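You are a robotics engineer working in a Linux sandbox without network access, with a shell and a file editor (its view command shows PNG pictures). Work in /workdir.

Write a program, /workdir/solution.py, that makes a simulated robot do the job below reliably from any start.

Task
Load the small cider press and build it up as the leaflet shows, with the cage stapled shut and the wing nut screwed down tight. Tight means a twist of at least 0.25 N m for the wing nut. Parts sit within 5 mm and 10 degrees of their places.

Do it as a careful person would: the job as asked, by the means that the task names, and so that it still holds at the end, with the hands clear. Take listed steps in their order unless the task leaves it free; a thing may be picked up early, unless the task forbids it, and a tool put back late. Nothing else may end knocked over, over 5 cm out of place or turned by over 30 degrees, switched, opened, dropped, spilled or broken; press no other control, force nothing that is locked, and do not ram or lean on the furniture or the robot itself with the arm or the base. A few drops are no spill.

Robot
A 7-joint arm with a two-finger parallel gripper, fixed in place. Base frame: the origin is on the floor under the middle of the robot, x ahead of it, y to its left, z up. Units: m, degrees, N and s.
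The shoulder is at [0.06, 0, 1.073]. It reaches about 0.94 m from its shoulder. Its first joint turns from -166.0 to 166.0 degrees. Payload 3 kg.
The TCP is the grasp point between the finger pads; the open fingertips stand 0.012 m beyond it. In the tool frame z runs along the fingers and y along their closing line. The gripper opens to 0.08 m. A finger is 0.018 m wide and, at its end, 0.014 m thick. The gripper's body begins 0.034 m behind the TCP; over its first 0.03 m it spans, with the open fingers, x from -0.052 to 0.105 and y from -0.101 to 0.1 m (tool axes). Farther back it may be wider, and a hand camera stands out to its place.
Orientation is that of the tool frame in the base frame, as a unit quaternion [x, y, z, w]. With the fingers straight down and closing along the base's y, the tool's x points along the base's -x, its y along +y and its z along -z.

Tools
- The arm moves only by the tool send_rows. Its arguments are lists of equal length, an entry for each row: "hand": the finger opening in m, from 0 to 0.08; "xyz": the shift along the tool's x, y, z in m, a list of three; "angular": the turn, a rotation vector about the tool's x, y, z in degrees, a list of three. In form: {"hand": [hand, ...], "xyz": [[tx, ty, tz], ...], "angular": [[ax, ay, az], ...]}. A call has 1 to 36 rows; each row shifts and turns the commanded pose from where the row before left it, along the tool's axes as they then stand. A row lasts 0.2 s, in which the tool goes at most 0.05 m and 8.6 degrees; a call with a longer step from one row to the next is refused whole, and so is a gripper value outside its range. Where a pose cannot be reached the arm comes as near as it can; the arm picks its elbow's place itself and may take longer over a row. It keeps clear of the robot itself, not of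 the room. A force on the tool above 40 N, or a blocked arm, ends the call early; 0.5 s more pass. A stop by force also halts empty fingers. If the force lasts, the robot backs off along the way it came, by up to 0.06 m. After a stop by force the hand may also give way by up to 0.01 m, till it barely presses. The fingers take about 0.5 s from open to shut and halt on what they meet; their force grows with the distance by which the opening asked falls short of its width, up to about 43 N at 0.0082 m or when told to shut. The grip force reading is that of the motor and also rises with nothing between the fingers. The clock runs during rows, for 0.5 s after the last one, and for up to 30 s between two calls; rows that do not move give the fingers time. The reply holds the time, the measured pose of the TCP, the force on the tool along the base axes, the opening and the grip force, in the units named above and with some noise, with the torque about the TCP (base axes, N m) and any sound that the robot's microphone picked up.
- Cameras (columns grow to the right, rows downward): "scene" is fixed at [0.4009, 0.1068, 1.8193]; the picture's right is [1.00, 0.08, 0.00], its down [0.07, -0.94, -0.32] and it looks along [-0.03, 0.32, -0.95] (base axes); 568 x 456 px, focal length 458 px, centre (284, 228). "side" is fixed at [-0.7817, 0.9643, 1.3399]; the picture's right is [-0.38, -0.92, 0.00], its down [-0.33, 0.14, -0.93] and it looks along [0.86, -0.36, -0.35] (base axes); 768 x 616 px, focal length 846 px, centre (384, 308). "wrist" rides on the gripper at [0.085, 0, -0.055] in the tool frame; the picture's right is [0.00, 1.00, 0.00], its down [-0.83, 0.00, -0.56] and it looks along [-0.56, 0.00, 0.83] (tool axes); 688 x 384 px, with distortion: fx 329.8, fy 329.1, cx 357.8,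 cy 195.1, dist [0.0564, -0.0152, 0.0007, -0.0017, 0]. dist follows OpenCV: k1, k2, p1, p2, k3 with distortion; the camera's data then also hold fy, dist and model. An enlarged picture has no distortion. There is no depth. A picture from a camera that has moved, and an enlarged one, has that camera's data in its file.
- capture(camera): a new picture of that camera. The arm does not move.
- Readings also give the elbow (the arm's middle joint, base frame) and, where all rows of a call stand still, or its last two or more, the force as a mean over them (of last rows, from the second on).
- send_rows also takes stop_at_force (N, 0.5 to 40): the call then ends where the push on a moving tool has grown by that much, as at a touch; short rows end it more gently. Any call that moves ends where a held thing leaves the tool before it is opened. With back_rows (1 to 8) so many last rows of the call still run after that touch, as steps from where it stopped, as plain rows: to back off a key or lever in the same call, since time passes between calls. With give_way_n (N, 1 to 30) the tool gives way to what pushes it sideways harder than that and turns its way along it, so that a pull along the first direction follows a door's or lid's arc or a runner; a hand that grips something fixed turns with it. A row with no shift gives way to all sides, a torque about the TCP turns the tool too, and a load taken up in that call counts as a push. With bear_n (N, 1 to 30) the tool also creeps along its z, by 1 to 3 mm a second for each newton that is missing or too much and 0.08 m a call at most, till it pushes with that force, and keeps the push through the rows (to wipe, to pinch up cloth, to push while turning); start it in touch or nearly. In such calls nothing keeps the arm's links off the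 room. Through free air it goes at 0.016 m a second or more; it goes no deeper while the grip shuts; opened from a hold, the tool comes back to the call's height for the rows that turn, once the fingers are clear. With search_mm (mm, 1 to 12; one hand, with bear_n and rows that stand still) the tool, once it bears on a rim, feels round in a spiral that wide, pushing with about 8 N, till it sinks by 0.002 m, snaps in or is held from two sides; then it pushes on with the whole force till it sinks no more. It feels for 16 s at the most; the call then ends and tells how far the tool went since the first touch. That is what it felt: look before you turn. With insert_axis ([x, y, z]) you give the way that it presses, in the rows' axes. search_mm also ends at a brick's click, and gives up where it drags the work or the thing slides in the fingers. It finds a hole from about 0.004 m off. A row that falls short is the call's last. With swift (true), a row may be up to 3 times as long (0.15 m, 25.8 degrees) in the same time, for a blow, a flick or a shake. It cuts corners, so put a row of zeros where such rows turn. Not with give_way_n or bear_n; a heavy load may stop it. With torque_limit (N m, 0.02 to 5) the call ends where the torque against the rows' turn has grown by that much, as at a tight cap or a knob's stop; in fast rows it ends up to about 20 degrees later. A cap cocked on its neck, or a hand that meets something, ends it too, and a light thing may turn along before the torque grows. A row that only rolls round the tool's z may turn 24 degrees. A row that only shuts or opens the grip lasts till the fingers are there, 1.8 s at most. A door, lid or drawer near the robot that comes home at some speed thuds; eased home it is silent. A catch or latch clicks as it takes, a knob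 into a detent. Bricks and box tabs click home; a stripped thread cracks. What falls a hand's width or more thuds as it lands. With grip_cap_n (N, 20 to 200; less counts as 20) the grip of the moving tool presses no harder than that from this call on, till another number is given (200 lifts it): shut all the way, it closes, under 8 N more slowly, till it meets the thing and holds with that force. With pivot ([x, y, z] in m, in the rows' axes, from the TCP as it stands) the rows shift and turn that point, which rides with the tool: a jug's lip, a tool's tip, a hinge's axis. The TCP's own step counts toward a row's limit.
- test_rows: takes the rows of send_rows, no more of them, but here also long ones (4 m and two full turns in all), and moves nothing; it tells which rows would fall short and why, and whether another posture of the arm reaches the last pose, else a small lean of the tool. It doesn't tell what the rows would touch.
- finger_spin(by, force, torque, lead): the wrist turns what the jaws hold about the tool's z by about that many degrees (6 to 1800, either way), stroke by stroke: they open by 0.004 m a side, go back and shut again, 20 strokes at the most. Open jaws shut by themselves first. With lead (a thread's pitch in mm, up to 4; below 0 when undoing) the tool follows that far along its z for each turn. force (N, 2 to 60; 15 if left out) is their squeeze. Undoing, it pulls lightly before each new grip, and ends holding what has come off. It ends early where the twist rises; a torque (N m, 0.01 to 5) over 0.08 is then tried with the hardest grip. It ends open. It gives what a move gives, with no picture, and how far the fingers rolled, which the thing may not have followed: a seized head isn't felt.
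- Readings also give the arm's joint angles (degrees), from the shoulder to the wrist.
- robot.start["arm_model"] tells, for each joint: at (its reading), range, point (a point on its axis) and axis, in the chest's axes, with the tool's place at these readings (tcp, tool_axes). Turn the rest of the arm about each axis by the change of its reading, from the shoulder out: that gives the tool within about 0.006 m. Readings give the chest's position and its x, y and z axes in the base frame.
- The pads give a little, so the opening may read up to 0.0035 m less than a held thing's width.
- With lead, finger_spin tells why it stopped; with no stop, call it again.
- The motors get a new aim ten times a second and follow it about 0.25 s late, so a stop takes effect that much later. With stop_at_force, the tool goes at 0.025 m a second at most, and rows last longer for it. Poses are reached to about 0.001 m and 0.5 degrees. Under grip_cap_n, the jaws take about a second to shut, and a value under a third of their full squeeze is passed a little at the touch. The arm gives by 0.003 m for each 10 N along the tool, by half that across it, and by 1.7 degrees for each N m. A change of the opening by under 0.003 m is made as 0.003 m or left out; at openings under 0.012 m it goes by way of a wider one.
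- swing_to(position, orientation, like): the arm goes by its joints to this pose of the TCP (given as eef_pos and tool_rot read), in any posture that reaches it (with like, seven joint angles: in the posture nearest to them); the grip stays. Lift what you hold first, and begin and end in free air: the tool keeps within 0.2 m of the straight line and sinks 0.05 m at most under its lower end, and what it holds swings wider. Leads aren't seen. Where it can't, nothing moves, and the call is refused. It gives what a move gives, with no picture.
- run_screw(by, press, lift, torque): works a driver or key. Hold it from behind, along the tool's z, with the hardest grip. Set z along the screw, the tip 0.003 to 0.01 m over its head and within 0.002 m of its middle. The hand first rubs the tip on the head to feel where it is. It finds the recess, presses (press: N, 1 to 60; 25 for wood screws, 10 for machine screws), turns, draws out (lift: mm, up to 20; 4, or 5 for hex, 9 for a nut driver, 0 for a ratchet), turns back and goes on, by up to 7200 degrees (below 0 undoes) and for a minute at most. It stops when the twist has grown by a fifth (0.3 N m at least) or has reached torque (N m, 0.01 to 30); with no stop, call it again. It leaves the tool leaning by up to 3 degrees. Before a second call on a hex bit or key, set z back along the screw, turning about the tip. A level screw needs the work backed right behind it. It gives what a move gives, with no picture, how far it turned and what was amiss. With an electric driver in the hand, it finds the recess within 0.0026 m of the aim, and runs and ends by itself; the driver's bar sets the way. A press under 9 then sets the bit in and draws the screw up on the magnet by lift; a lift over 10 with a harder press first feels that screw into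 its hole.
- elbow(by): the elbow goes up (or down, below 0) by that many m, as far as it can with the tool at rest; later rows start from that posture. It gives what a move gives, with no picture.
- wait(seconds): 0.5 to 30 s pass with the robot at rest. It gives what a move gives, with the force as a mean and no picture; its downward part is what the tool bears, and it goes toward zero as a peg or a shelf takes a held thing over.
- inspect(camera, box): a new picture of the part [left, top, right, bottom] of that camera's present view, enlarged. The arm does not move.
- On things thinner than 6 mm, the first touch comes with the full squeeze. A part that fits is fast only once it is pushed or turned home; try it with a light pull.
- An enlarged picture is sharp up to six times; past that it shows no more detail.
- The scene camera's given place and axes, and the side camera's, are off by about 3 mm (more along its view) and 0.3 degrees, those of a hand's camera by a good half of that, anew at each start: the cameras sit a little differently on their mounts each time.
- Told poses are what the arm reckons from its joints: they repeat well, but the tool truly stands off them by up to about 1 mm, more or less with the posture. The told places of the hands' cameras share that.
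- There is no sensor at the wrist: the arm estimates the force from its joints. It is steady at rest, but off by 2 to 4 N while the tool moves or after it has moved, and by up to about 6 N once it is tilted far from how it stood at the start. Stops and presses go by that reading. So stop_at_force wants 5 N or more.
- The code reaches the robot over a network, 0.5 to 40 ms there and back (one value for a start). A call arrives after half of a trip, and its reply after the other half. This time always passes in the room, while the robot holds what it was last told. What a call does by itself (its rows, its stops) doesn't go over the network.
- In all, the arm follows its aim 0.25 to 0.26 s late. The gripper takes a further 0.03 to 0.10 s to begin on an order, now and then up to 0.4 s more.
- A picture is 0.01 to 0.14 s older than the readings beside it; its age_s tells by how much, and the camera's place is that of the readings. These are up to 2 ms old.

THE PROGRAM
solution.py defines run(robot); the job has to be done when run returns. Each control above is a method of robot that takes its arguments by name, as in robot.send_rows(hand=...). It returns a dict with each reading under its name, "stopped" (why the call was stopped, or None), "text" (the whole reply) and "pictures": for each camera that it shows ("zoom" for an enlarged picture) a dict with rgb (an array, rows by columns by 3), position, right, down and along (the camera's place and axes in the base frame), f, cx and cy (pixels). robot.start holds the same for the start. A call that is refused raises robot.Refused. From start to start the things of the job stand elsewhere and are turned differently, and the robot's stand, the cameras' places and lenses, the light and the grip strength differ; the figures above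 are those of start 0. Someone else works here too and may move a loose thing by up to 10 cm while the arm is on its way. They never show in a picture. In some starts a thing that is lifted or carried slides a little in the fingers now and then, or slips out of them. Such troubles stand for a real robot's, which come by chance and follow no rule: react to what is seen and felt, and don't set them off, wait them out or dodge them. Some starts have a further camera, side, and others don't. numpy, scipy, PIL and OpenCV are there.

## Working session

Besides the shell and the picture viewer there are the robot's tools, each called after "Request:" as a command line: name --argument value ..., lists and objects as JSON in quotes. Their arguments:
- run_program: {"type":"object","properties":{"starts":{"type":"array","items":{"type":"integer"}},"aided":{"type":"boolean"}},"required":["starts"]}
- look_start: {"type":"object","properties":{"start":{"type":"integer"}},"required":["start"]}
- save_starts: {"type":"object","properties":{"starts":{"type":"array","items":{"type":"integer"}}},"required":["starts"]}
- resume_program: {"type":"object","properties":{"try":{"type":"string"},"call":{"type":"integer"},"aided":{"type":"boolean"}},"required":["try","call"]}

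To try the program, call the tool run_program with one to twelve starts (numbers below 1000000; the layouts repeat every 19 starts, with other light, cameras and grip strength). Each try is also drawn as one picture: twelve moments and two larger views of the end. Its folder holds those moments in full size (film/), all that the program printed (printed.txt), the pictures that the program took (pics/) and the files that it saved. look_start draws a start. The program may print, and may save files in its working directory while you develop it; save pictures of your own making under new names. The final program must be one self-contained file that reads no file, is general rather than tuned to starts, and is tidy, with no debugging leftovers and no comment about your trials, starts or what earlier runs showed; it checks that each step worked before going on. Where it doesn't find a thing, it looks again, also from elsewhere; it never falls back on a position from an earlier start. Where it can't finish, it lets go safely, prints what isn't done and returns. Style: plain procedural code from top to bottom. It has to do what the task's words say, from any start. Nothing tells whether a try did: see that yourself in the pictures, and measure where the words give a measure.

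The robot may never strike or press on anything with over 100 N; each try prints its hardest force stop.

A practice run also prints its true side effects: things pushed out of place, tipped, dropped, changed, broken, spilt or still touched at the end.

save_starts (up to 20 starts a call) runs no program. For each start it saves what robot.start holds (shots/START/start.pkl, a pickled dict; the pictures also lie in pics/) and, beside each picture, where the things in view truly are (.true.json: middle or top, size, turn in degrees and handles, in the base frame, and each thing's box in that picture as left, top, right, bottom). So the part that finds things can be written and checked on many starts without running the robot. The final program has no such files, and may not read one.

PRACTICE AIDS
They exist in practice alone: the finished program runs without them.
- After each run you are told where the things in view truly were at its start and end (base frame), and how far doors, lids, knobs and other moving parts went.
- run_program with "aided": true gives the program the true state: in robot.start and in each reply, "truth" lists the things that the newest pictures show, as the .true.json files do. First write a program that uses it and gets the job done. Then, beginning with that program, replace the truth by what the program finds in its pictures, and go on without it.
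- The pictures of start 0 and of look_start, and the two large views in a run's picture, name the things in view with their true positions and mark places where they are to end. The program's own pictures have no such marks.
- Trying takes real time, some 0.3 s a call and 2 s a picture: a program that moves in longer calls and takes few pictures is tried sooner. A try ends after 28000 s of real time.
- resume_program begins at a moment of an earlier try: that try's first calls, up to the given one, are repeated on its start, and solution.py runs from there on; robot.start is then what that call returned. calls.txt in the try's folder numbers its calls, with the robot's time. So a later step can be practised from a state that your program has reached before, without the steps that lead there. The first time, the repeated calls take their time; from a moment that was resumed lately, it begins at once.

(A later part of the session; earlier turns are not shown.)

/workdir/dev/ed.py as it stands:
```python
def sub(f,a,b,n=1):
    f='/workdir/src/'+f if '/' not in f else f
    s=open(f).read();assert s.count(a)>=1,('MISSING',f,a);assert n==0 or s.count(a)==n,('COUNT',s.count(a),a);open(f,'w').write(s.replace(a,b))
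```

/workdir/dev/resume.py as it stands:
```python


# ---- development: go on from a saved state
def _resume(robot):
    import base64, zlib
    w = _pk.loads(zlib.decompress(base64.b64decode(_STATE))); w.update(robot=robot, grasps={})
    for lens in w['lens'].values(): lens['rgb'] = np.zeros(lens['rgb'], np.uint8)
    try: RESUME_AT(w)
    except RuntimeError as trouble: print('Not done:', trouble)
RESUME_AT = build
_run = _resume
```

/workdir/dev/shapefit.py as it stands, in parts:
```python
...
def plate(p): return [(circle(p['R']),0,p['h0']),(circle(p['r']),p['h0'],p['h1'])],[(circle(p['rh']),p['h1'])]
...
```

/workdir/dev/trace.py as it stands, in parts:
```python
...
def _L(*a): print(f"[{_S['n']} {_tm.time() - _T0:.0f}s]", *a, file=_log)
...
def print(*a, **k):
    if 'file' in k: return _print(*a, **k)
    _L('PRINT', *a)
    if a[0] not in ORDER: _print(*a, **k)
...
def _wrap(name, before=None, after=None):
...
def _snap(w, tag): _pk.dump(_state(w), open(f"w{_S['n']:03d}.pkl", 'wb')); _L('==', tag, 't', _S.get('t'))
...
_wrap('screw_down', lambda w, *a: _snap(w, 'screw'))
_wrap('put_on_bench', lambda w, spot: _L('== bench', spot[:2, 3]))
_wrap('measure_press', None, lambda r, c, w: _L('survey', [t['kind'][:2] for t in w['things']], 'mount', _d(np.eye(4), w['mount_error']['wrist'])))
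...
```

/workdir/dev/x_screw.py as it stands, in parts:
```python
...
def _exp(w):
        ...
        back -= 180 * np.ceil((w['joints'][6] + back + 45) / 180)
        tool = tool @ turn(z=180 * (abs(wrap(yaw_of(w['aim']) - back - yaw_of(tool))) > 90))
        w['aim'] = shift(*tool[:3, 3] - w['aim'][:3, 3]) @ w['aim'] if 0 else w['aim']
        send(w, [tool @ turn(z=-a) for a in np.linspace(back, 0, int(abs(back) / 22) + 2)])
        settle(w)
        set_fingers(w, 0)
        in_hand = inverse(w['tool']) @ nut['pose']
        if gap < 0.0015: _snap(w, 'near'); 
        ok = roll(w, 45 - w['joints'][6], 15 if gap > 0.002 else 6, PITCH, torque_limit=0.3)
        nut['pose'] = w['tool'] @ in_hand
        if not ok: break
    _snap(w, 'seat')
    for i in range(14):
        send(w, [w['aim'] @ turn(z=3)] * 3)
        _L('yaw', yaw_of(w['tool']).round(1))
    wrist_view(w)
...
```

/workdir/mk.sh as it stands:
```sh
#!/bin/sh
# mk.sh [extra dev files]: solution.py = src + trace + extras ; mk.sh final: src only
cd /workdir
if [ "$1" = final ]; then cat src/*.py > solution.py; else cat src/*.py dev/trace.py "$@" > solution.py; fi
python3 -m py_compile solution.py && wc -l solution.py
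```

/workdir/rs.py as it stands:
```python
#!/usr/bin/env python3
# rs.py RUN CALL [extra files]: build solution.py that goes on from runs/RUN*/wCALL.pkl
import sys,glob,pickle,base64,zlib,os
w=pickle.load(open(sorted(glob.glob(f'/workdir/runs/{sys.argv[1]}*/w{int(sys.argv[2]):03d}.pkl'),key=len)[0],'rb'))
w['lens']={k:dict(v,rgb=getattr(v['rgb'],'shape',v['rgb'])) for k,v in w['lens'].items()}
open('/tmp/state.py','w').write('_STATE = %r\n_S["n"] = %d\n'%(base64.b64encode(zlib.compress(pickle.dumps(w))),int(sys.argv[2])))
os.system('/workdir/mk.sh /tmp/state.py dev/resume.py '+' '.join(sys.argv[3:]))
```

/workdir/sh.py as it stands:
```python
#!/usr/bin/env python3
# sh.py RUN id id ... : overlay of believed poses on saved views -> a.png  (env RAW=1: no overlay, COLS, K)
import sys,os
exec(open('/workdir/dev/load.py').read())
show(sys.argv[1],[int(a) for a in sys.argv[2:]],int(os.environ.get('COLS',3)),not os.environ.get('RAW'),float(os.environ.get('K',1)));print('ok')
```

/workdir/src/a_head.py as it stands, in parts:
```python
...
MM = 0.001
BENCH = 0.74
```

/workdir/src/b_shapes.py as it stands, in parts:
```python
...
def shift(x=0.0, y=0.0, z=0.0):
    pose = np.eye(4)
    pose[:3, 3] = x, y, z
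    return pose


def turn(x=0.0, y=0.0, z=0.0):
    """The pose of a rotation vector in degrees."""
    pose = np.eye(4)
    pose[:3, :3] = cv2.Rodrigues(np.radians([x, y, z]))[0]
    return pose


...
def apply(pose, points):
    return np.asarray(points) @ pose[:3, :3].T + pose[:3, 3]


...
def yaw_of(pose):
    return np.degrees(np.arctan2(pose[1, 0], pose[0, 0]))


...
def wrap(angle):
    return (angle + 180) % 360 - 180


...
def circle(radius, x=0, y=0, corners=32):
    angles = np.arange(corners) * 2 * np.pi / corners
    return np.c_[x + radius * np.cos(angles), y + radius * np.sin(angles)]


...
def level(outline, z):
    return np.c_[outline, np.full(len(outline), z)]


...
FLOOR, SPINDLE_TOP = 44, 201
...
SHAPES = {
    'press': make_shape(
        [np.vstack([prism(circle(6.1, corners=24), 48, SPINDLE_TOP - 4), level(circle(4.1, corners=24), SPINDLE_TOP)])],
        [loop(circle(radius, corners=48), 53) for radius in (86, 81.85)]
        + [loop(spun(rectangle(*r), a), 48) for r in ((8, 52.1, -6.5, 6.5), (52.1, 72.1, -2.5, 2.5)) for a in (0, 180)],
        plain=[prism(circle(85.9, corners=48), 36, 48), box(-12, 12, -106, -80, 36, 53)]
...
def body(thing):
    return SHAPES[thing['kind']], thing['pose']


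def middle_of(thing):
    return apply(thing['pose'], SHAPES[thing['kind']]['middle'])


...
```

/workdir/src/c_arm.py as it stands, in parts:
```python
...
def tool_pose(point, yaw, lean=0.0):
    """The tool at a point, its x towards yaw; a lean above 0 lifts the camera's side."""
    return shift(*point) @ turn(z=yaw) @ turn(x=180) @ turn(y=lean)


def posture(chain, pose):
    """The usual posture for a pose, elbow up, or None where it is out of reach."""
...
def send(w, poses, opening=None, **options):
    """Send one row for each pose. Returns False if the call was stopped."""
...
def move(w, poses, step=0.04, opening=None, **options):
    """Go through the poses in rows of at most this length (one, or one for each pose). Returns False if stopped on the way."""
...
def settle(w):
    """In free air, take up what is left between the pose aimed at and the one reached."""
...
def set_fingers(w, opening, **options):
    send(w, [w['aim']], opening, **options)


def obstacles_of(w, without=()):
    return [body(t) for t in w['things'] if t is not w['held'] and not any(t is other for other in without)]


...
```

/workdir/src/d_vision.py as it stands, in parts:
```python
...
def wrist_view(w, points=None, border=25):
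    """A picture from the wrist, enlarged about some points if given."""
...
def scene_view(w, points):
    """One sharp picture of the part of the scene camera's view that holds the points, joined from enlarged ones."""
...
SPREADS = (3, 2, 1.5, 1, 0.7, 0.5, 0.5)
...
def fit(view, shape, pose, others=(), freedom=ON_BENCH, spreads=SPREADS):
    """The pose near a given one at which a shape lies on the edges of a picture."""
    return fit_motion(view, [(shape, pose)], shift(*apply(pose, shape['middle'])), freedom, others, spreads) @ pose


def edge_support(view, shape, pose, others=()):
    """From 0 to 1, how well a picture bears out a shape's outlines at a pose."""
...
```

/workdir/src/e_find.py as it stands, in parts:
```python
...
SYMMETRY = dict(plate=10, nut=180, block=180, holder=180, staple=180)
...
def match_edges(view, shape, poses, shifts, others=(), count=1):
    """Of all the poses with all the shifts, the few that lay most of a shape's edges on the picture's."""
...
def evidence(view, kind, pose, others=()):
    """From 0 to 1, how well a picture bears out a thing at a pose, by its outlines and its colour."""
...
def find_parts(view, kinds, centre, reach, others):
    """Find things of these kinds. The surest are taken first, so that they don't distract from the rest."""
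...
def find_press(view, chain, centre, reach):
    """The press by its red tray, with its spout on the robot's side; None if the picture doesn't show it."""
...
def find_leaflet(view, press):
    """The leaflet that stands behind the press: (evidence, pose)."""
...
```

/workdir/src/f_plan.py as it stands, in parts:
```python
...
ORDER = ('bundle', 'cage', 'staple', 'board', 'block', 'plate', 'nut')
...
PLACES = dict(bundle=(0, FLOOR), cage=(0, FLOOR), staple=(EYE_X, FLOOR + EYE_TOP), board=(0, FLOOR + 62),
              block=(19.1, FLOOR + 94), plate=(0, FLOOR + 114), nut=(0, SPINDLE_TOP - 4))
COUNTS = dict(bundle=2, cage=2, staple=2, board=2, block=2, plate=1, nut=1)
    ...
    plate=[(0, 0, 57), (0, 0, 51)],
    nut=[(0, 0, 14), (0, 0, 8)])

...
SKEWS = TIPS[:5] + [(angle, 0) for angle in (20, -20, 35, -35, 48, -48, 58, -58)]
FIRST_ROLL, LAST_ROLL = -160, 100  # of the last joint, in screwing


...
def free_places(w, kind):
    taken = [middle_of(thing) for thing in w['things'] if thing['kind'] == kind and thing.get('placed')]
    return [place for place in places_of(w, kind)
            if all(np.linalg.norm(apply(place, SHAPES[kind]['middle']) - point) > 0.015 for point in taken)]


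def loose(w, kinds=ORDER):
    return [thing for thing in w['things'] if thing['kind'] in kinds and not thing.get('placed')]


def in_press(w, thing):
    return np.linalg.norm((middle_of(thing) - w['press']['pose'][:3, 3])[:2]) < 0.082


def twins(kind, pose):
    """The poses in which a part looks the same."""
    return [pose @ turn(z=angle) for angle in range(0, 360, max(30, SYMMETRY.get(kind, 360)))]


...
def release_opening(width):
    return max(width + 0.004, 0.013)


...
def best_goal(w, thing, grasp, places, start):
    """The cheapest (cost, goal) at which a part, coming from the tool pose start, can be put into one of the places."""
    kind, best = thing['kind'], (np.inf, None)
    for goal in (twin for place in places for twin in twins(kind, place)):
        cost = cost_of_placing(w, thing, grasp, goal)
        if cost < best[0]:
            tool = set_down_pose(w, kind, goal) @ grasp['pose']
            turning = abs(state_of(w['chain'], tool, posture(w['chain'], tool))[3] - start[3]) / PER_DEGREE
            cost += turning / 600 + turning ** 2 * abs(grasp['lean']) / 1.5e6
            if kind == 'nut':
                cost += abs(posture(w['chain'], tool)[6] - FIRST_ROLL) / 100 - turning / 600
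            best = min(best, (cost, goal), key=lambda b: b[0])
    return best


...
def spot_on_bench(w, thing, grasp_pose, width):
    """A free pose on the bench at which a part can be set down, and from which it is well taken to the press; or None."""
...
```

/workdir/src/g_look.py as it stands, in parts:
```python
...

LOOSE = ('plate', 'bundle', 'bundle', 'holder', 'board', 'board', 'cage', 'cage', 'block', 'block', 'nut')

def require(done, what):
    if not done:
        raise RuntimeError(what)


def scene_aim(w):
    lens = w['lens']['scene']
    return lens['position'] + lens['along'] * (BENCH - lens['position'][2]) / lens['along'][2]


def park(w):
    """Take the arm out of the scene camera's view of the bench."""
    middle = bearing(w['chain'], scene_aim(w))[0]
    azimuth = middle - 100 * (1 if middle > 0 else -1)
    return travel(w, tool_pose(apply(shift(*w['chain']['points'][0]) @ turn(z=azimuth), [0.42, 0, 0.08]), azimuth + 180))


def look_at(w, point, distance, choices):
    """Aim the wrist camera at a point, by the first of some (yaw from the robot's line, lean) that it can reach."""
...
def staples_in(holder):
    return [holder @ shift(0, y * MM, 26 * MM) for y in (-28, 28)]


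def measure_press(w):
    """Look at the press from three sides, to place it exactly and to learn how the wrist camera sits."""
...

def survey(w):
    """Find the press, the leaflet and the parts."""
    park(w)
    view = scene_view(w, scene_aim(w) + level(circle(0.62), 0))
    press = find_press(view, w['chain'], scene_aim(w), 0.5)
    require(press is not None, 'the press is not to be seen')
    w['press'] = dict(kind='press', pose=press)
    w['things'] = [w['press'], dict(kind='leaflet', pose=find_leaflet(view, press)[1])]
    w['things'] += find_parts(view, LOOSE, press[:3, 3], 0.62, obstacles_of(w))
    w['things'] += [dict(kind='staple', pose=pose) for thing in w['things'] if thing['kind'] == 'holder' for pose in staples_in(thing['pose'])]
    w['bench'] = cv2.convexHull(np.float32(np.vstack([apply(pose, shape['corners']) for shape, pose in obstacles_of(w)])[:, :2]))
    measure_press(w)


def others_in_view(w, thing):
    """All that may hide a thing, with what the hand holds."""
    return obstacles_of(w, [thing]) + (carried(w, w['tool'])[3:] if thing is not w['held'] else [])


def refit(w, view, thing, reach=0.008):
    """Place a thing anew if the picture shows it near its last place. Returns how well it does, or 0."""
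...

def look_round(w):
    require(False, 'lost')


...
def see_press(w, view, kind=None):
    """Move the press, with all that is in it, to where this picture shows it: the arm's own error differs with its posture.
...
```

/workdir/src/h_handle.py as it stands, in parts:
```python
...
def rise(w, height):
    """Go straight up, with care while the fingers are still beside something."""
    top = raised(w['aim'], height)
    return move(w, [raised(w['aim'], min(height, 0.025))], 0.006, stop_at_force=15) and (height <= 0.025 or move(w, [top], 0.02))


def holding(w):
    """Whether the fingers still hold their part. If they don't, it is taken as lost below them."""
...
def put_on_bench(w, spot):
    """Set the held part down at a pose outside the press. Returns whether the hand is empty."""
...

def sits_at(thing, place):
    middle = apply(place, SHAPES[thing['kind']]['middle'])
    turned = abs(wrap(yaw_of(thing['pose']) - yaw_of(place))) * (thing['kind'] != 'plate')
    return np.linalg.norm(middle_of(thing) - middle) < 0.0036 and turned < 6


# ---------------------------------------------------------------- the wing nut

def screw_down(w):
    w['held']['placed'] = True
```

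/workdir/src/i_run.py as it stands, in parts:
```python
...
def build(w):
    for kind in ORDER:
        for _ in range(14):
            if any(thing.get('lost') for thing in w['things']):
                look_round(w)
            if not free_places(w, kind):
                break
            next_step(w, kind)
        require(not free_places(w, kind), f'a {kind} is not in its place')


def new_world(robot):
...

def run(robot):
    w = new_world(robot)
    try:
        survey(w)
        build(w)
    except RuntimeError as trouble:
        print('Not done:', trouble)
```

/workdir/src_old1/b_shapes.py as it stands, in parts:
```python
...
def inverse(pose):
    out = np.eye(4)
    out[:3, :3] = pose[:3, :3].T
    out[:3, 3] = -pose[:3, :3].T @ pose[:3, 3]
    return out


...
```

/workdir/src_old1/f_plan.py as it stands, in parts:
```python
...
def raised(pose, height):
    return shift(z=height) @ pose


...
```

Request:
resume_program --try "015_start13" --call 261

```text
start 13: the program ran to its end; ended at 486 s after 42 calls; force stops 0; side effects: tp nut is still touched; picture: runs/018_start13/film.png
truly, at the start (base frame, m): pulp bundle middle [0.187, 0.453, 0.771], turned -153.0 degrees; cage half middle [0.475, 0.581, 0.786], turned 167.0 degrees; cage staple middle [0.209, 0.668, 0.767], turned -28.0 degrees; half-moon board middle [0.265, 0.564, 0.758], turned 82.0 degrees; press block middle [0.039, 0.604, 0.75], turned -94.0 degrees; pulp bundle middle [0.237, 0.384, 0.771], turned 43.0 degrees; cage half middle [0.591, 0.437, 0.786], turned -156.0 degrees; cage staple middle [0.235, 0.718, 0.767], turned -28.0 degrees; half-moon board middle [0.394, 0.282, 0.758], turned 105.0 degrees; press block middle [0.613, 0.206,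 0.75], turned -65.0 degrees; pressure plate middle [0.625, 0.034, 0.75], turned 119.0 degrees; wing nut middle [0.444, 0.131, 0.755], turned 124.0 degrees
truly, at the end (base frame, m): pulp bundle middle [0.367, 0.438, 0.815], turned 134.0 degrees; cage half middle [0.365, 0.435, 0.83], turned 135.0 degrees; cage staple middle [0.337, 0.513, 0.871], turned -46.0 degrees; half-moon board middle [0.368, 0.437, 0.864], turned 135.0 degrees; press block middle [0.376, 0.473, 0.888], turned -44.0 degrees; pulp bundle middle [0.411, 0.482, 0.815], turned -45.0 degrees; cage half middle [0.414, 0.484, 0.83], turned -45.0 degrees; cage staple middle [0.443, 0.406, 0.871], turned -47.0 degrees; half-moon board middle [0.412, 0.483, 0.864], turned -45.0 degrees; press block middle [0.402, 0.446, 0.888], turned -44.0 degrees; pressure plate middle [0.389, 0.46, 0.908], turned 131.0 degrees; wing nut middle [0.389, 0.46, 0.941], turned 103.0 degrees; staple block middle [0.222, 0.693, 0.753], turned -28.0 degrees; leaflet middle [0.662, 0.669, 0.873], turned -45.0 degrees
```

```bash
cd /workdir && cut -c1-170 runs/018_start13/log.txt | head -48
```

```text
[262 3s]   ! send_rows {'stop_at_force': 6} ['stopped in row 4: the force on the tool changed by as much as was asked']
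[262 3s]   . 6 rows err [-0.1 -0.5  7. ] 0.3 z 202.9 F [ 0.4  2.7 -6. ] M [-0.21  0.07  0.11] w 0.026 q [ 14  17  42 122 -15  47 -69]
[263 5s]   . 1 rows err [0.  0.1 0.1] 0.2 z 203.0 F [ 0.97 -0.06  0.44] M [-0.11  0.18  0.1 ] w 0.0678 q [ 14  17  42 122 -15  47 -69]
[264 5s] press v1 ['[-0.1 -0.3  0. ] [ 0. -0. -0.]']
[264 5s] nut 1 188.97 [-0.1 -0.4 -0.1] [ 0.  -0.  -0.4] 0.8814972573803826
[265 6s]   . 2 rows err [0.4 0.6 1.5] 0.4 z 206.5 F [ 0.4  0.8 -1.2] M [-0.16  0.3  -0.02] w 0.0678 q [ 13  16  42 122 -15  46 -70]
[266 7s]   . 2 rows err [-0.2 -0.5  0.2] 0.1 z 205.2 F [ 0.3  0.5 -0.1] M [-0.03  0.27 -0.03] w 0.0678 q [ 13  16  42 123 -15  46 -70]
[267 8s]   . 1 rows err [ 0.  -0.3  0.3] 0.1 z 205.3 F [0.86 0.99 0.09] M [-0.03  0.3  -0.04] w 0.0256 q [ 13  16  42 122 -15  46 -70]
[268 12s]   . 8 rows err [-0.3 -0.3  0.4] 0.2 z 204.7 F [-0.5  1.1  0.7] M [-0.04  0.09  0.03] w 0.0256 q [ 28  14  27 123  -9  45  40]
[269 13s]   . 1 rows err [-0.3 -0.3  0.5] 0.2 z 204.8 F [-0.2   0.94  0.68] M [-0.04  0.09  0.06] w 0.0681 q [ 28  14  27 123  -9  45  41]
[270 14s] press v2 ['[-0.2 -0.   0. ] [ 0. -0. -0.]']
[270 14s] nut 2 188.27 [-0.1  0.1 -0.1] [-0.   0.   0.5] 0.86041426658718
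[271 16s]   . 10 rows err [ 0.  -0.7  0.2] 0.4 z 204.5 F [0.8 0.7 0. ] M [-0.28  0.1  -0.06] w 0.0681 q [   4   20   52  122  -21   48 -132]
[272 17s]   . 2 rows err [-0.2  0.5  0.2] 0.3 z 204.5 F [-0.1  0.7 -0.5] M [-0.16 -0.01 -0.1 ] w 0.0681 q [   4   20   52  122  -21   48 -131]
[273 18s]   . 1 rows err [-0.1  0.1  0.3] 0.3 z 204.6 F [-0.17 -0.94 -1.03] M [-0.09  0.14 -0.14] w 0.0256 q [   4   20   52  122  -21   48 -131]
[274 25s]   . 12 rows err [-0.5 -0.5  0.5] 0.2 z 203.8 F [-2.2 -4.4  1.2] M [0.   0.17 0.05] w 0.0256 q [ 28  14  27 123  -8  45  36]
[275 27s]   . 1 rows err [-0.5 -0.4  0.6] 0.4 z 203.9 F [-0.25  0.07 -0.41] M [0.   0.15 0.03] w 0.068 q [ 28  14  27 123  -8  45  36]
[276 28s] press v3 ['[ 0.1 -0.2  0. ] [ 0. -0. -0.]']
[276 28s] nut 3 187.65 [-0.  -0.1  0.2] [ 0.   0.  -0.1] 0.8515666052565418
[277 30s]   . 10 rows err [-0.4  0.8 -0.2] 0.2 z 203.5 F [1.  0.2 0. ] M [-0.05  0.35 -0.13] w 0.068 q [   5   19   51  122  -21   48 -135]
[278 31s]   . 2 rows err [-0.1  0.6 -0.4] 0.3 z 203.3 F [ 0.6  1.1 -0.1] M [-0.16  0.22  0.  ] w 0.068 q [   5   19   51  122  -21   48 -135]
[279 31s]   . 2 rows err [ 0.3 -0.8  0. ] 0.3 z 203.7 F [-0.2 -0.1 -0.8] M [ 0.    0.29 -0.04] w 0.068 q [   5   19   51  123  -20   47 -136]
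[280 33s]   . 1 rows err [-0.  -0.1  0.3] 0.4 z 204.0 F [-0.76  1.69 -0.7 ] M [0.01 0.31 0.04] w 0.0256 q [   5   19   51  123  -20   47 -136]
[281 38s]   . 13 rows err [-0.1 -0.   0.3] 0.3 z 203.0 F [-1.4  0.4  3.3] M [-0.13 -0.11  0.02] w 0.0256 q [ 30  14  25 123  -8  45  37]
[282 38s]   . 1 rows err [ 0.3 -0.5  0. ] 0.2 z 202.7 F [-0.39  0.56  1.13] M [-0.1   0.22  0.01] w 0.0682 q [ 29  14  25 123  -8  45  37]
[283 39s] press v4 ['[-0.2 -0.1  0. ] [ 0. -0. -0.]']
[283 39s] nut 4 186.6 [-0.   0.  -0.1] [-0. -0.  0.] 0.8529948762059729
[284 41s]   . 10 rows err [ 0.4 -0.1 -0.6] 0.7 z 202.0 F [-0.5  1.1 -0.1] M [-0.23 -0.05 -0.03] w 0.0682 q [   4   20   52  122  -21   47 -136]
[285 42s]   . 2 rows err [ 0.2 -1.3  0.6] 0.6 z 203.2 F [-0.5  0.9 -0.8] M [-0.17 -0.09 -0.15] w 0.0682 q [   4   19   51  122  -20   47 -135]
[286 42s]   . 2 rows err [ 0.   0.4 -0.4] 0.5 z 202.2 F [-1.4  0.  -1. ] M [-0.07 -0.14 -0.12] w 0.0682 q [   5   19   51  122  -21   46 -134]
[287 43s]   . 1 rows err [-0.3  0.  -0.5] 0.5 z 202.1 F [-1.68 -0.82  0.05] M [-0.3  -0.01 -0.15] w 0.0256 q [   5   19   51  122  -21   47 -134]
[288 46s]   ! send_rows {'torque_limit': 0.3} ['stopped in row 5: the torque grew by the amount asked']
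[288 46s]   . 12 rows err [-0.2  0.3  0.2] 121.3 z 201.8 F [-0.6 -0.1 -0.2] M [-0.06  0.06  0.  ] w 0.0256 q [ 14  17  42 122 -16  46 -80]
[288 46s] == seat t 470.5
[289 48s]   . 3 rows err [0. 0. 0.] 0.2 z 201.8 F [ 0.22  0.34 -0.72] M [-0.09  0.12  0.03] w 0.0256 q [ 14  16  41 122 -15  46 -77]
[289 48s] yaw -37.3
[290 49s]   . 3 rows err [0. 0. 0.] 0.2 z 201.8 F [ 0.1  -0.81  1.07] M [-0.08  0.11 -0.01] w 0.0256 q [ 15  16  41 122 -15  46 -75]
[290 49s] yaw -40.3
[291 50s]   . 3 rows err [ 0.   0.  -0.1] 0.2 z 201.7 F [0.83 0.38 0.52] M [-0.14  0.24  0.05] w 0.0256 q [ 15  16  40 122 -15  46 -72]
[291 50s] yaw -43.5
[292 52s]   . 3 rows err [ 0.   0.  -0.1] 0.3 z 201.7 F [-0.22  0.09  1.33] M [0.   0.13 0.  ] w 0.0256 q [ 15  16  40 122 -15  46 -69]
[292 52s] yaw -46.3
[293 53s]   . 3 rows err [ 0.   0.  -0.1] 0.1 z 201.7 F [0.34 0.9  1.64] M [-0.14  0.2  -0.01] w 0.0256 q [ 16  16  40 122 -14  46 -66]
[293 53s] yaw -49.5
[294 54s]   . 3 rows err [ 0.   0.  -0.1] 0.2 z 201.7 F [ 0.26 -0.06 -0.18] M [0.01 0.2  0.  ] w 0.0256 q [ 16  16  39 122 -14  46 -63]
[294 54s] yaw -52.6
[295 56s]   . 3 rows err [ 0.   0.  -0.1] 0.2 z 201.7 F [-0.27 -0.96  1.09] M [0.13 0.09 0.04] w 0.0256 q [ 17  16  39 122 -14  46 -60]
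[295 56s] yaw -55.5
```

```bash
cd /workdir && python3 - <<'EOF'
import re
s=open('dev/x_screw.py').read()
s=s.replace("torque_limit=0.3)\n        nut['pose'] = w['tool'] @ in_hand\n        if not ok: break","torque_limit=0.45)\n        nut['pose'] = w['tool'] @ in_hand\n        if not ok and gap < 0.0018: break")
s=s.replace("for i in range(14):\n        send(w, [w['aim'] @ turn(z=3)] * 3)","for i in range(16):\n        send(w, [w['aim'] @ turn(z=3 * (i > 0))] * 3)")
open('dev/x_screw.py','w').write(s)
EOF
./rs.py 015_start13 261 dev/x_screw.py
```

```text
1705 solution.py
```

Request:
resume_program --try "015_start13" --call 261

```text
start 13: the program ran to its end; ended at 586 s after 102 calls; force stops 0; side effects: tp nut is still touched; picture: runs/019_start13/film.png
truly, at the start (base frame, m): pulp bundle middle [0.187, 0.453, 0.771], turned -153.0 degrees; cage half middle [0.475, 0.581, 0.786], turned 167.0 degrees; cage staple middle [0.209, 0.668, 0.767], turned -28.0 degrees; half-moon board middle [0.265, 0.564, 0.758], turned 82.0 degrees; press block middle [0.039, 0.604, 0.75], turned -94.0 degrees; pulp bundle middle [0.237, 0.384, 0.771], turned 43.0 degrees; cage half middle [0.591, 0.437, 0.786], turned -156.0 degrees; cage staple middle [0.235, 0.718, 0.767], turned -28.0 degrees; half-moon board middle [0.394, 0.282, 0.758], turned 105.0 degrees; press block middle [0.613, 0.206, 0.75], turned -65.0 degrees; pressure plate middle [0.625, 0.034, 0.75], turned 119.0 degrees; wing nut middle [0.444, 0.131, 0.755], turned 124.0 degrees
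truly, at the end (base frame, m): pulp bundle middle [0.367, 0.438, 0.815], turned 134.0 degrees; cage half middle [0.365, 0.435, 0.83], turned 135.0 degrees; cage staple middle [0.337, 0.514, 0.871], turned -46.0 degrees; half-moon board middle [0.368, 0.437, 0.864], turned 135.0 degrees; press block middle [0.376, 0.474, 0.888], turned -44.0 degrees; pulp bundle middle [0.412, 0.482, 0.815], turned -45.0 degrees; cage half middle [0.414, 0.484, 0.83], turned -45.0 degrees; cage staple middle [0.443, 0.406, 0.871], turned -47.0 degrees; half-moon board middle [0.412, 0.483, 0.864], turned -45.0 degrees; press block middle [0.402, 0.446, 0.888], turned -44.0 degrees; pressure plate middle [0.39, 0.46, 0.908], turned 131.0 degrees; wing nut middle [0.389, 0.46, 0.934], turned -69.0 degrees; staple block middle [0.222, 0.693, 0.753], turned -28.0 degrees; leaflet middle [0.662, 0.669, 0.873], turned -45.0 degrees
```

```bash
cd /workdir && grep "nut \|!" runs/019_start13/log.txt | cut -c1-130; tail -38 runs/019_start13/log.txt | cut -c1-120 | sed 's/err.* z / z /'
```

```text
[262 3s]   ! send_rows {'stop_at_force': 6} ['stopped in row 4: the force on the tool changed by as much as was asked']
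[264 5s] nut 1 188.97 [-0.1 -0.4 -0.1] [ 0.  -0.  -0.4] 0.8814972573803826
[271 13s] nut 2 188.33 [-0.1  0.1 -0.4] [-0.  -0.   0.6] 0.8638838576730627
[276 21s] nut 3 187.51 [ 0.  -0.1 -0.1] [ 0.   0.  -0.1] 0.846485638566447
[282 31s] nut 4 186.62 [0. 0. 0.] [0.  0.  0.3] 0.8544254098457564
[287 40s] nut 5 185.79 [-0.1 -0.1  0.3] [0. 0. 0.] 0.8658778579949141
[294 53s] nut 6 185.17 [0.2 0.  0.4] [-0. -0. -0.] 0.8397870371250874
[301 65s] nut 7 184.15 [-0.1 -0.1  0.1] [0.  0.  0.2] 0.8569211679564133
[308 76s] nut 8 183.24 [ 0.1  0.1 -0. ] [-0. -0.  0.] 0.8435112169371823
[313 86s] nut 9 182.54 [-0.1 -0.1  0.1] [0.  0.  0.1] 0.8666594601158296
[320 97s] nut 10 181.63 [ 0.1  0.1 -0.1] [-0.  -0.  -0.1] 0.8586918187595418
[327 111s] nut 11 180.75 [-0.1 -0.1  0.3] [ 0.   0.  -0.1] 0.8547226833027317
[334 131s] nut 12 180.0 [0.1 0.1 0. ] [-0.   0.   0.5] 0.8434214835497307
[341 154s] nut 13 179.03 [-0.  -0.1 -0.2] [ 0.  -0.  -0.3] 0.8392814493057961
[346 179s]   ! send_rows {'torque_limit': 0.45} ['stopped in row 16: the torque grew by the amount asked']
[345 160s]   . 1 rows  z 195.3 F [-0.68  0.92  0.21] M [ 0.09  0.13 -0.02] w 0.0256 q [   9   19
[345 160s] == near t 563.3
[346 179s]   ! send_rows {'torque_limit': 0.45} ['stopped in row 16: the torque grew by the amount asked']
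[346 179s]   . 30 rows  z 194.9 F [-0.4  1.6  0.5] M [-0.28  0.15 -0.26] w 0.0249 q [ 22  16  3
[346 179s] == seat t 567.6
[347 184s]   . 3 rows  z 194.9 F [-0.53  1.26  1.06] M [-0.14  0.14 -0.09] w 0.0249 q [ 22  16  34 123
[347 184s] yaw -67.0
[348 190s]   . 3 rows  z 194.9 F [0.87 1.26 0.55] M [-0.3   0.17  0.3 ] w 0.0249 q [ 22  16  33 123
[348 190s] yaw -68.9
[349 199s]   . 3 rows  z 194.9 F [-0.91  1.35  0.79] M [-0.05 -0.01  0.45] w 0.0249 q [ 22  16  
[349 199s] yaw -72.0
[350 206s]   . 3 rows  z 194.9 F [ 0.48 -0.34  0.86] M [0.06 0.06 0.3 ] w 0.0252 q [ 23  16  32 
[350 206s] yaw -75.0
[351 214s]   . 3 rows  z 194.7 F [1.36 1.12 0.27] M [-0.12  0.01  0.17] w 0.0254 q [ 23  16  32 
[351 214s] yaw -78.2
[352 221s]   . 3 rows  z 194.7 F [0.5  0.49 0.41] M [-0.14 -0.08  0.31] w 0.0255 q [ 23  15  32 
[352 221s] yaw -81.2
[353 228s]   . 3 rows  z 194.7 F [0.79 2.94 0.84] M [-0.15  0.01  0.05] w 0.0256 q [ 24  15  31 
[353 228s] yaw -84.4
[354 235s]   . 3 rows  z 194.7 F [ 0.18 -0.21  0.6 ] M [-0.12  0.38  0.18] w 0.0256 q [ 24  15  
[354 235s] yaw -87.5
[355 241s]   . 3 rows  z 194.7 F [ 0.43  1.21 -0.29] M [-0.05 -0.02  0.06] w 0.0255 q [ 25  15  
[355 241s] yaw -90.5
[356 247s]   . 3 rows  z 194.7 F [0.87 1.22 0.81] M [-0.22  0.33 -0.12] w 0.0254 q [ 25  15  30 
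[356 247s] yaw -93.6
[357 253s]   . 3 rows  z 194.7 F [0.69 0.05 0.67] M [-0.08  0.19 -0.02] w 0.0252 q [ 25  15  30 
[357 253s] yaw -96.6
[358 259s]   . 3 rows  z 194.7 F [-0.13 -0.18 -0.04] M [0.17 0.08 0.43] w 0.0253 q [ 26  15  29 
[358 259s] yaw -98.7
[359 265s]   . 3 rows  z 194.7 F [-0.02  0.43  0.48] M [-0.02 -0.17  0.5 ] w 0.0253 q [ 26  15  
[359 265s] yaw -101.6
[360 271s]   . 3 rows  z 194.6 F [-0.47  1.   -0.07] M [ 0.07 -0.11  0.68] w 0.0253 q [ 26  15  
[360 271s] yaw -104.5
[361 277s]   . 3 rows  z 194.6 F [ 0.2  -0.2   0.39] M [-0.18  0.06  0.9 ] w 0.0253 q [ 27  15  
[361 277s] yaw -107.2
[362 283s]   . 3 rows  z 194.6 F [-0.6  -1.53 -0.37] M [-0.01  0.22  1.05] w 0.0253 q [ 27  15  
[362 283s] yaw -110.1
[363 283s] end 585.6
```

```bash
cd /workdir
python3 - <<'EOF'
exec(open('/workdir/dev/ed.py').read())
import os; os.chdir('/workdir')
print(open('dev/ed.py').read())
EOF
```

```text
def sub(f,a,b,n=1):
    f='/workdir/src/'+f if '/' not in f else f
    s=open(f).read();assert s.count(a)>=1,('MISSING',f,a);assert n==0 or s.count(a)==n,('COUNT',s.count(a),a);open(f,'w').write(s.replace(a,b))
```

```bash
cd /workdir && python3 - <<'EOF'
exec(open('/workdir/dev/ed.py').read())
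# planner: nut
sub('f_plan.py',"nut=(0, SPINDLE_TOP - 4))","nut=(0, FLOOR + 145))")
sub('f_plan.py',"nut=[(0, 0, 14), (0, 0, 8)])","nut=[(0, 0, 22), (0, 0, 16)])")
sub('f_plan.py',"FIRST_ROLL, LAST_ROLL = -160, 100  # of the last joint, in screwing\n","FIRST_ROLL, LAST_ROLL = -135, 45  # of the last joint, in screwing\n")
sub('f_plan.py','''    """The poses in which a part looks the same."""
    return [pose @ turn(z=angle) for angle in range(0, 360, max(30, SYMMETRY.get(kind, 360)))]''','''    """The poses in which a part does the same in the press."""
    return [pose @ turn(z=angle) for angle in range(0, 360, 30 if kind in ('plate', 'nut') else SYMMETRY.get(kind, 360))]''')
sub('f_plan.py',"abs(posture(w['chain'], tool)[6] - FIRST_ROLL) / 100 - turning / 600","max(0, posture(w['chain'], tool)[6] - LAST_ROLL) / 100")
# looking
sub('g_look.py',"LOOSE = ('plate', 'bundle', 'bundle', 'holder', 'board', 'board', 'cage', 'cage', 'block', 'block', 'nut')",
 "LOOSE = ('plate', 'bundle', 'bundle', 'holder', 'board', 'board', 'cage', 'cage', 'block', 'block', 'nut', 'staple', 'staple')")
s=open('src/g_look.py').read()
a=s.index('def survey(w):'); b=s.index('def others_in_view')
s=s[:a]+'''def bench_view(w):
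    park(w)
    return scene_view(w, scene_aim(w) + level(circle(0.62), 0))


def survey(w):
    """Find the press, the leaflet and the parts."""
    for _ in range(3):
        view = bench_view(w)
        press = find_press(view, w['chain'], scene_aim(w), 0.5)
        if press is not None:
            break
    require(press is not None, 'the press is not to be seen')
    w['press'] = dict(kind='press', pose=press)
    w['things'] = [w['press'], dict(kind='leaflet', pose=find_leaflet(view, press)[1])]
    find_missing(w, view, press[:3, 3], 0.62)
    w['bench'] = cv2.convexHull(np.float32(np.vstack([apply(pose, shape['corners']) for shape, pose in obstacles_of(w)])[:, :2]))
    measure_press(w)


'''+s[b:]
s=s.replace('''def look_round(w):
    require(False, 'lost')
''','''def missing_kinds(w):
    kinds = list(LOOSE)
    for thing in w['things']:
        if thing['kind'] in kinds:
            kinds.remove(thing['kind'])
    return kinds


def find_missing(w, view, centre, reach):
    """Add the missing things that a picture shows: on the bench about a centre, in the staples' holder, or in the press."""
    w['things'] += find_parts(view, [kind for kind in missing_kinds(w) if kind != 'staple'], centre, reach, obstacles_of(w))
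    seats = [('staple', pose) for holder in loose(w, ['holder']) for pose in staples_in(holder['pose'])]
    if view['camera'] == 'wrist':
        seats += [(kind, place) for kind in [k for k in ORDER if free_places(w, k)][:1] for place in free_places(w, kind)]
    for kind, seat in seats:
        thing = dict(kind=kind, pose=seat)
        taken = any(np.linalg.norm(middle_of(other) - middle_of(thing)) < 0.012 for other in loose(w, [kind]))
        if kind in missing_kinds(w) and not taken and refit(w, view, thing, 0.005):
            if evidence(view, kind, thing['pose'], obstacles_of(w)) > 0.35:
                w['things'].append(dict(thing, placed=in_press(w, thing) and sits_at(thing, seat)))


def look_over(w, point, yaw):
    """Look for the missing things about a point with the wrist camera."""
    if missing_kinds(w) and look_at(w, point, 0.3, product((yaw, yaw + 40, yaw - 40), (15, 0, -15))):
        find_missing(w, wrist_view(w), point, 0.2)


def look_round(w):
    """Look for what is lost or missing: where it was, then with the scene camera, then all over the bench."""
    lost = [thing for thing in w['things'] if thing.get('lost')]
    if any(thing['kind'] == 'staple' for thing in lost):
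        lost += loose(w, ['holder', 'staple'])
    if lost:
        rise(w, max(0.01, BENCH + 0.16 - w['aim'][2, 3]))
        w['things'] = [thing for thing in w['things'] if not any(thing is other for other in lost)]
    for yaw, thing in product((180, 270, 90), lost[:2]):
        look_over(w, middle_of(thing), yaw)
    if missing_kinds(w):
        find_missing(w, bench_view(w), w['press']['pose'][:3, 3], 0.62)
    for yaw, x, y in product((180, 90), (0, 0.3, -0.3), (0, -0.2, 0.2)):
        look_over(w, apply(w['press']['pose'], [x, y, 0]), yaw)
    require(not missing_kinds(w), f"not found: {', '.join(missing_kinds(w))}")
''')
s+='''

def sits_at(thing, place):
    middle = apply(place, SHAPES[thing['kind']]['middle'])
    turned = abs(wrap(yaw_of(thing['pose']) - yaw_of(place))) * (thing['kind'] != 'plate')
    return np.linalg.norm(middle_of(thing) - middle) < 0.0036 and turned < 6
'''
open('src/g_look.py','w').write(s)
s=open('src/h_handle.py').read()
a=s.index('def sits_at(')
s=s[:a].rstrip()+'''


# ---------------------------------------------------------------- the wing nut

PITCH, NUT_SEAT = 1.75 * MM, (FLOOR + 135) * MM
TWIST = 0.6  # as the arm reads it; well over what is asked, since the reading is rough
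LEAD = 30  # the fingers take the hub this far round towards the wings, which they push once the hub slips


def see_nut(w, nut):
    """Open the fingers wide of the wings and place the nut on the spindle. Returns how far it stands above the plate."""
    set_fingers(w, 0.068)
    view = wrist_view(w)
    see_press(w, view)
    on_spindle = shift(*w['press']['pose'][:2, 3], nut['pose'][2, 3])
    poses = [on_spindle @ turn(z=yaw_of(nut['pose']) + angle) for angle in range(-9, 40, 3)]
    others = others_in_view(w, nut)
    pose = match_edges(view, SHAPES['nut'], poses, np.outer(np.arange(-3, 4) * MM, [0, 0, 1]), others)[0]
    nut['pose'] = fit(view, SHAPES['nut'], pose, others, (0.3, 0.3, 5, 0.01, 0.01, 15))
    require(edge_support(view, *body(nut), others) > 0.4, 'the wing nut is not on the spindle')
    return nut['pose'][2, 3] - BENCH - NUT_SEAT


def grip_nut(w, nut):
    """Roll the open hand back round the nut, to where a stroke begins, and close it on the hub."""
    back = (w['joints'][6] + yaw_of(w['aim']) - yaw_of(nut['pose']) + LEAD - FIRST_ROLL + 45) % 180 + FIRST_ROLL - 45 - w['joints'][6]
    tool = tool_pose(apply(nut['pose'], [0, 0, 0.016]), yaw_of(w['aim']))
    send(w, [tool @ turn(z=angle) for angle in np.linspace(0, back, int(abs(back) / 22) + 2)])
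    settle(w)
    set_fingers(w, 0)
    require(abs(w['width'] - 0.026) < 0.005, 'the wing nut cannot be gripped')


def tighten(w, idle):
    """Turn on in small steps, reading the twist at rest. Returns whether the nut is tight."""
    for _ in range(10):
        send(w, [w['aim'] @ turn(z=2.5)] * 3)
        if w['moment'][2] - idle > TWIST:
            send(w, [w['aim'] @ turn(z=-4)])
            return True
    return False


def screw_down(w):
    """Run the nut, which has been set on the spindle, down in half turns and tighten it."""
    nut, idle, tight = w['held'], [0.0], False
    nut['pose'], w['held'] = w['tool'] @ nut['in_hand'], None
    for _ in range(26):
        gap = see_nut(w, nut)
        if tight:
            break
        grip_nut(w, nut)
        in_hand, near = inverse(w['tool']) @ nut['pose'], gap < 0.0014
        start = raised(w['aim'], -0.001 if gap > 0.0095 else 0)  # a light push, for the thread to take
        angles = np.arange(0, LAST_ROLL - w['joints'][6], 5 if near else 15)[1:]
        if send(w, [start @ turn(z=angle) @ shift(z=PITCH * angle / 360) for angle in angles], torque_limit=0.45):
            idle.append(w['moment'][2])
        elif gap < 0.003:
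            tight = tighten(w, np.median(idle))
        nut['pose'] = w['tool'] @ in_hand
    nut['placed'] = tight and gap < 0.002
    rise(w, 0.07)
    require(nut['placed'], 'the wing nut is not tight')
'''
open('src/h_handle.py','w').write(s)
sub('i_run.py',"if any(thing.get('lost') for thing in w['things']):","if missing_kinds(w) or any(thing.get('lost') for thing in w['things']):")
sub('i_run.py','''def run(robot):
    w = new_world(robot)
    try:
        survey(w)
        build(w)
    except RuntimeError as trouble:
        print('Not done:', trouble)
''','''def stand_clear(w):
    """Set down what the hand may still hold, and take the hand up."""
    if holding(w):
        spot = spot_on_bench(w, w['held'], inverse(w['held']['in_hand']), w['width'])
        if spot is None or not put_on_bench(w, spot):
            move(w, [raised(w['aim'], BENCH - w['aim'][2, 3])], 0.005, stop_at_force=8)
            set_fingers(w, release_opening(w['width']))
    elif w['opening'] == 0:
        set_fingers(w, release_opening(w['width']))
    rise(w, max(0.01, BENCH + 0.3 - w['aim'][2, 3]))


def run(robot):
    w = new_world(robot)
    try:
        survey(w)
        build(w)
        print('The press is built up and the wing nut is tight.')
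    except (RuntimeError, robot.Refused) as trouble:
        left = [kind for kind in ORDER if sum(thing['kind'] == kind and bool(thing.get('placed')) for thing in w['things']) < COUNTS[kind]]
        print(f"Not done: {trouble}. Still to be fitted: {', '.join(left)}.")
    stand_clear(w)
''')
sub('/workdir/dev/trace.py',"_wrap('put_on_bench'","_wrap('see_nut', None, lambda r, c, w, nut: _L('nut gap', round(r / MM, 1), round(yaw_of(nut['pose']))))\n_wrap('tighten', None, lambda r, c, w, idle: _L('tighten', r, idle))\n_wrap('look_round', lambda w: _snap(w, 'look round %s' % [t['kind'] for t in w['things'] if t.get('lost')]))\n_wrap('find_missing', lambda w, *a: len(w['things']), lambda r, c, w, v, *a: c > 2 and _L('found', 'v%d' % v['id'], [(t['kind'], middle_of(t).round(3).tolist(), round(yaw_of(t['pose'])), t.get('placed')) for t in w['things'][c:]]))\n_wrap('put_on_bench'")
sub('/workdir/dev/resume.py',"print('Not done:', trouble)\n","print('Not done:', trouble)\n    stand_clear(w)\n")
EOF
cat > dev/x_screw.py <<'EOF'

def _exp(w):
    move(w, [raised(w['aim'], -0.008)], 0.0025, stop_at_force=8)
    screw_down(w)
RESUME_AT = _exp
EOF
./rs.py 015_start13 261 dev/x_screw.py
```

```text
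1795 solution.py
```

Request:
resume_program --try "015_start13" --call 261

```text
start 13: the program ran to its end; ended at 574 s after 95 calls; force stops 0; side effects: none; picture: runs/020_start13/film.png
truly, at the start (base frame, m): pulp bundle middle [0.187, 0.453, 0.771], turned -153.0 degrees; cage half middle [0.475, 0.581, 0.786], turned 167.0 degrees; cage staple middle [0.209, 0.668, 0.767], turned -28.0 degrees; half-moon board middle [0.265, 0.564, 0.758], turned 82.0 degrees; press block middle [0.039, 0.604, 0.75], turned -94.0 degrees; pulp bundle middle [0.237, 0.384, 0.771], turned 43.0 degrees; cage half middle [0.591, 0.437, 0.786], turned -156.0 degrees; cage staple middle [0.235, 0.718, 0.767], turned -28.0 degrees; half-moon board middle [0.394, 0.282, 0.758], turned 105.0 degrees; press block middle [0.613, 0.206, 0.75], turned -65.0 degrees; pressure plate middle [0.625, 0.034, 0.75], turned 119.0 degrees; wing nut middle [0.444, 0.131, 0.755], turned 124.0 degrees
truly, at the end (base frame, m): pulp bundle middle [0.367, 0.438, 0.815], turned 134.0 degrees; cage half middle [0.365, 0.435, 0.83], turned 135.0 degrees; cage staple middle [0.337, 0.514, 0.871], turned -46.0 degrees; half-moon board middle [0.368, 0.437, 0.864], turned 135.0 degrees; press block middle [0.376, 0.473, 0.888], turned -44.0 degrees; pulp bundle middle [0.412, 0.482, 0.815], turned -45.0 degrees; cage half middle [0.414, 0.484, 0.83], turned -45.0 degrees; cage staple middle [0.443, 0.406, 0.871], turned -47.0 degrees; half-moon board middle [0.412, 0.483, 0.864], turned -45.0 degrees; press block middle [0.402, 0.446, 0.888], turned -44.0 degrees; pressure plate middle [0.389, 0.46, 0.908], turned 131.0 degrees; wing nut middle [0.389, 0.46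, 0.934], turned -58.0 degrees; leaflet middle [0.662, 0.669, 0.873], turned -45.0 degrees; staple block middle [0.222, 0.693, 0.753], turned -28.0 degrees
```

```bash
cd /workdir && grep "nut \|!" runs/020_start13/log.txt | cut -c1-130 | tail -16; tail -18 runs/020_start13/log.txt | cut -c1-140 | sed 's/err.* z / z /'; python3 sh.py 020_start13 12 13 14
```

```text
[262 3s]   ! send_rows {'stop_at_force': 8} ['stopped in row 4: the force on the tool changed by as much as was asked']
[264 4s] nut gap 10.0 -45
[271 11s] nut gap 9.4 -121
[277 22s] nut gap 8.7 59
[284 32s] nut gap 7.7 -121
[290 41s] nut gap 7.1 58
[295 50s] nut gap 6.3 -122
[302 63s] nut gap 5.2 58
[309 74s] nut gap 4.6 -122
[315 84s] nut gap 5.3 58
[322 94s] nut gap 2.8 -122
[327 104s] nut gap 2.0 58
[332 114s] nut gap 1.2 -122
[338 134s] nut gap 0.2 57
[343 157s]   ! send_rows {'torque_limit': 0.45} ['stopped in row 24: the torque grew by the amount asked']
[352 199s] nut gap -0.3 -57
[343 157s]   ! send_rows {'torque_limit': 0.45} ['stopped in row 24: the torque grew by the amount asked']
[343 157s]   . 36 rows  z 194.7 F [0.  0.4 0.3] M [-0.39  0.31 -0.17] w 0.0253 q [ 23  16  32 123 -12  45 -31]
[344 162s]   . 3 rows  z 194.7 F [-0.24 -1.56  1.49] M [ 0.24 -0.23  0.26] w 0.0253 q [ 23  16  32 123 -12  45 -30]
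[345 168s]   . 3 rows  z 194.7 F [-1.7  -0.89  0.65] M [ 0.17 -0.17  0.21] w 0.0253 q [ 23  15  32 123 -12  45 -27]
[346 175s]   . 3 rows  z 194.7 F [ 0.39 -0.2   0.29] M [-0.1  -0.1   0.36] w 0.0253 q [ 24  15  32 123 -11  45 -25]
[347 182s]   . 3 rows  z 194.7 F [-0.07 -0.11  0.31] M [-0.21  0.05  0.44] w 0.0253 q [ 24  15  31 123 -11  45 -23]
[348 188s]   . 3 rows  z 194.7 F [-0.16 -0.48  1.2 ] M [ 0.18 -0.08  0.34] w 0.0253 q [ 24  15  31 123 -11  45 -20]
[349 194s]   . 3 rows  z 194.7 F [-0.56 -0.77  1.59] M [-0.16  0.44  0.64] w 0.0253 q [ 24  15  30 123 -11  45 -18]
[350 197s]   . 1 rows  z 194.7 F [0.2 0.9 1. ] M [-0.15  0.32 -0.45] w 0.0253 q [ 24  15  31 123 -11  45 -20]
[350 197s] tighten True 0.0
[351 198s]   . 1 rows  z 194.7 F [0.38 0.96 0.71] M [-0.09  0.27  0.01] w 0.0678 q [ 24  15  31 123 -11  45 -21]
[352 199s] press v14 ['[0.  0.1 0. ] [0. 0. 0.]']
[352 199s] nut gap -0.3 -57
[353 200s]   . 5 rows  z 219.4 F [-0.9  0.2 -1. ] M [-0.18  0.09 -0.13] w 0.0678 q [ 24  13  32 122  -9  48 -23]
[354 201s]   . 3 rows  z 264.5 F [-0.7  0.5 -0.8] M [-0.17  0.03  0.04] w 0.0678 q [ 23   8  33 120  -6  53 -25]
[355 202s]   . 5 rows  z 290.2 F [ 0.2  0.  -0.4] M [-0.08  0.09 -0.12] w 0.0678 q [ 22   6  33 118  -4  57 -26]
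[356 202s]   . 1 rows  z 300.1 F [0.1 0.6 0.1] M [-0.1   0.24 -0.17] w 0.0678 q [ 22   6  33 117  -4  58 -26]
[356 202s] end 574.5
ok
```

```bash
cd /workdir && python3 - <<'EOF'
exec(open('/workdir/dev/ed.py').read())
sub('h_handle.py',"            send(w, [w['aim'] @ turn(z=-4)])\n","")
sub('h_handle.py',"np.outer(np.arange(-3, 4) * MM, [0, 0, 1]), others)","np.zeros((1, 3)), others)")
sub('h_handle.py',"(0.3, 0.3, 5, 0.01, 0.01, 15))","(0.3, 0.3, 2, 0.01, 0.01, 15), SPREADS[1:])")
EOF
./mk.sh
```

```text
1775 solution.py
```

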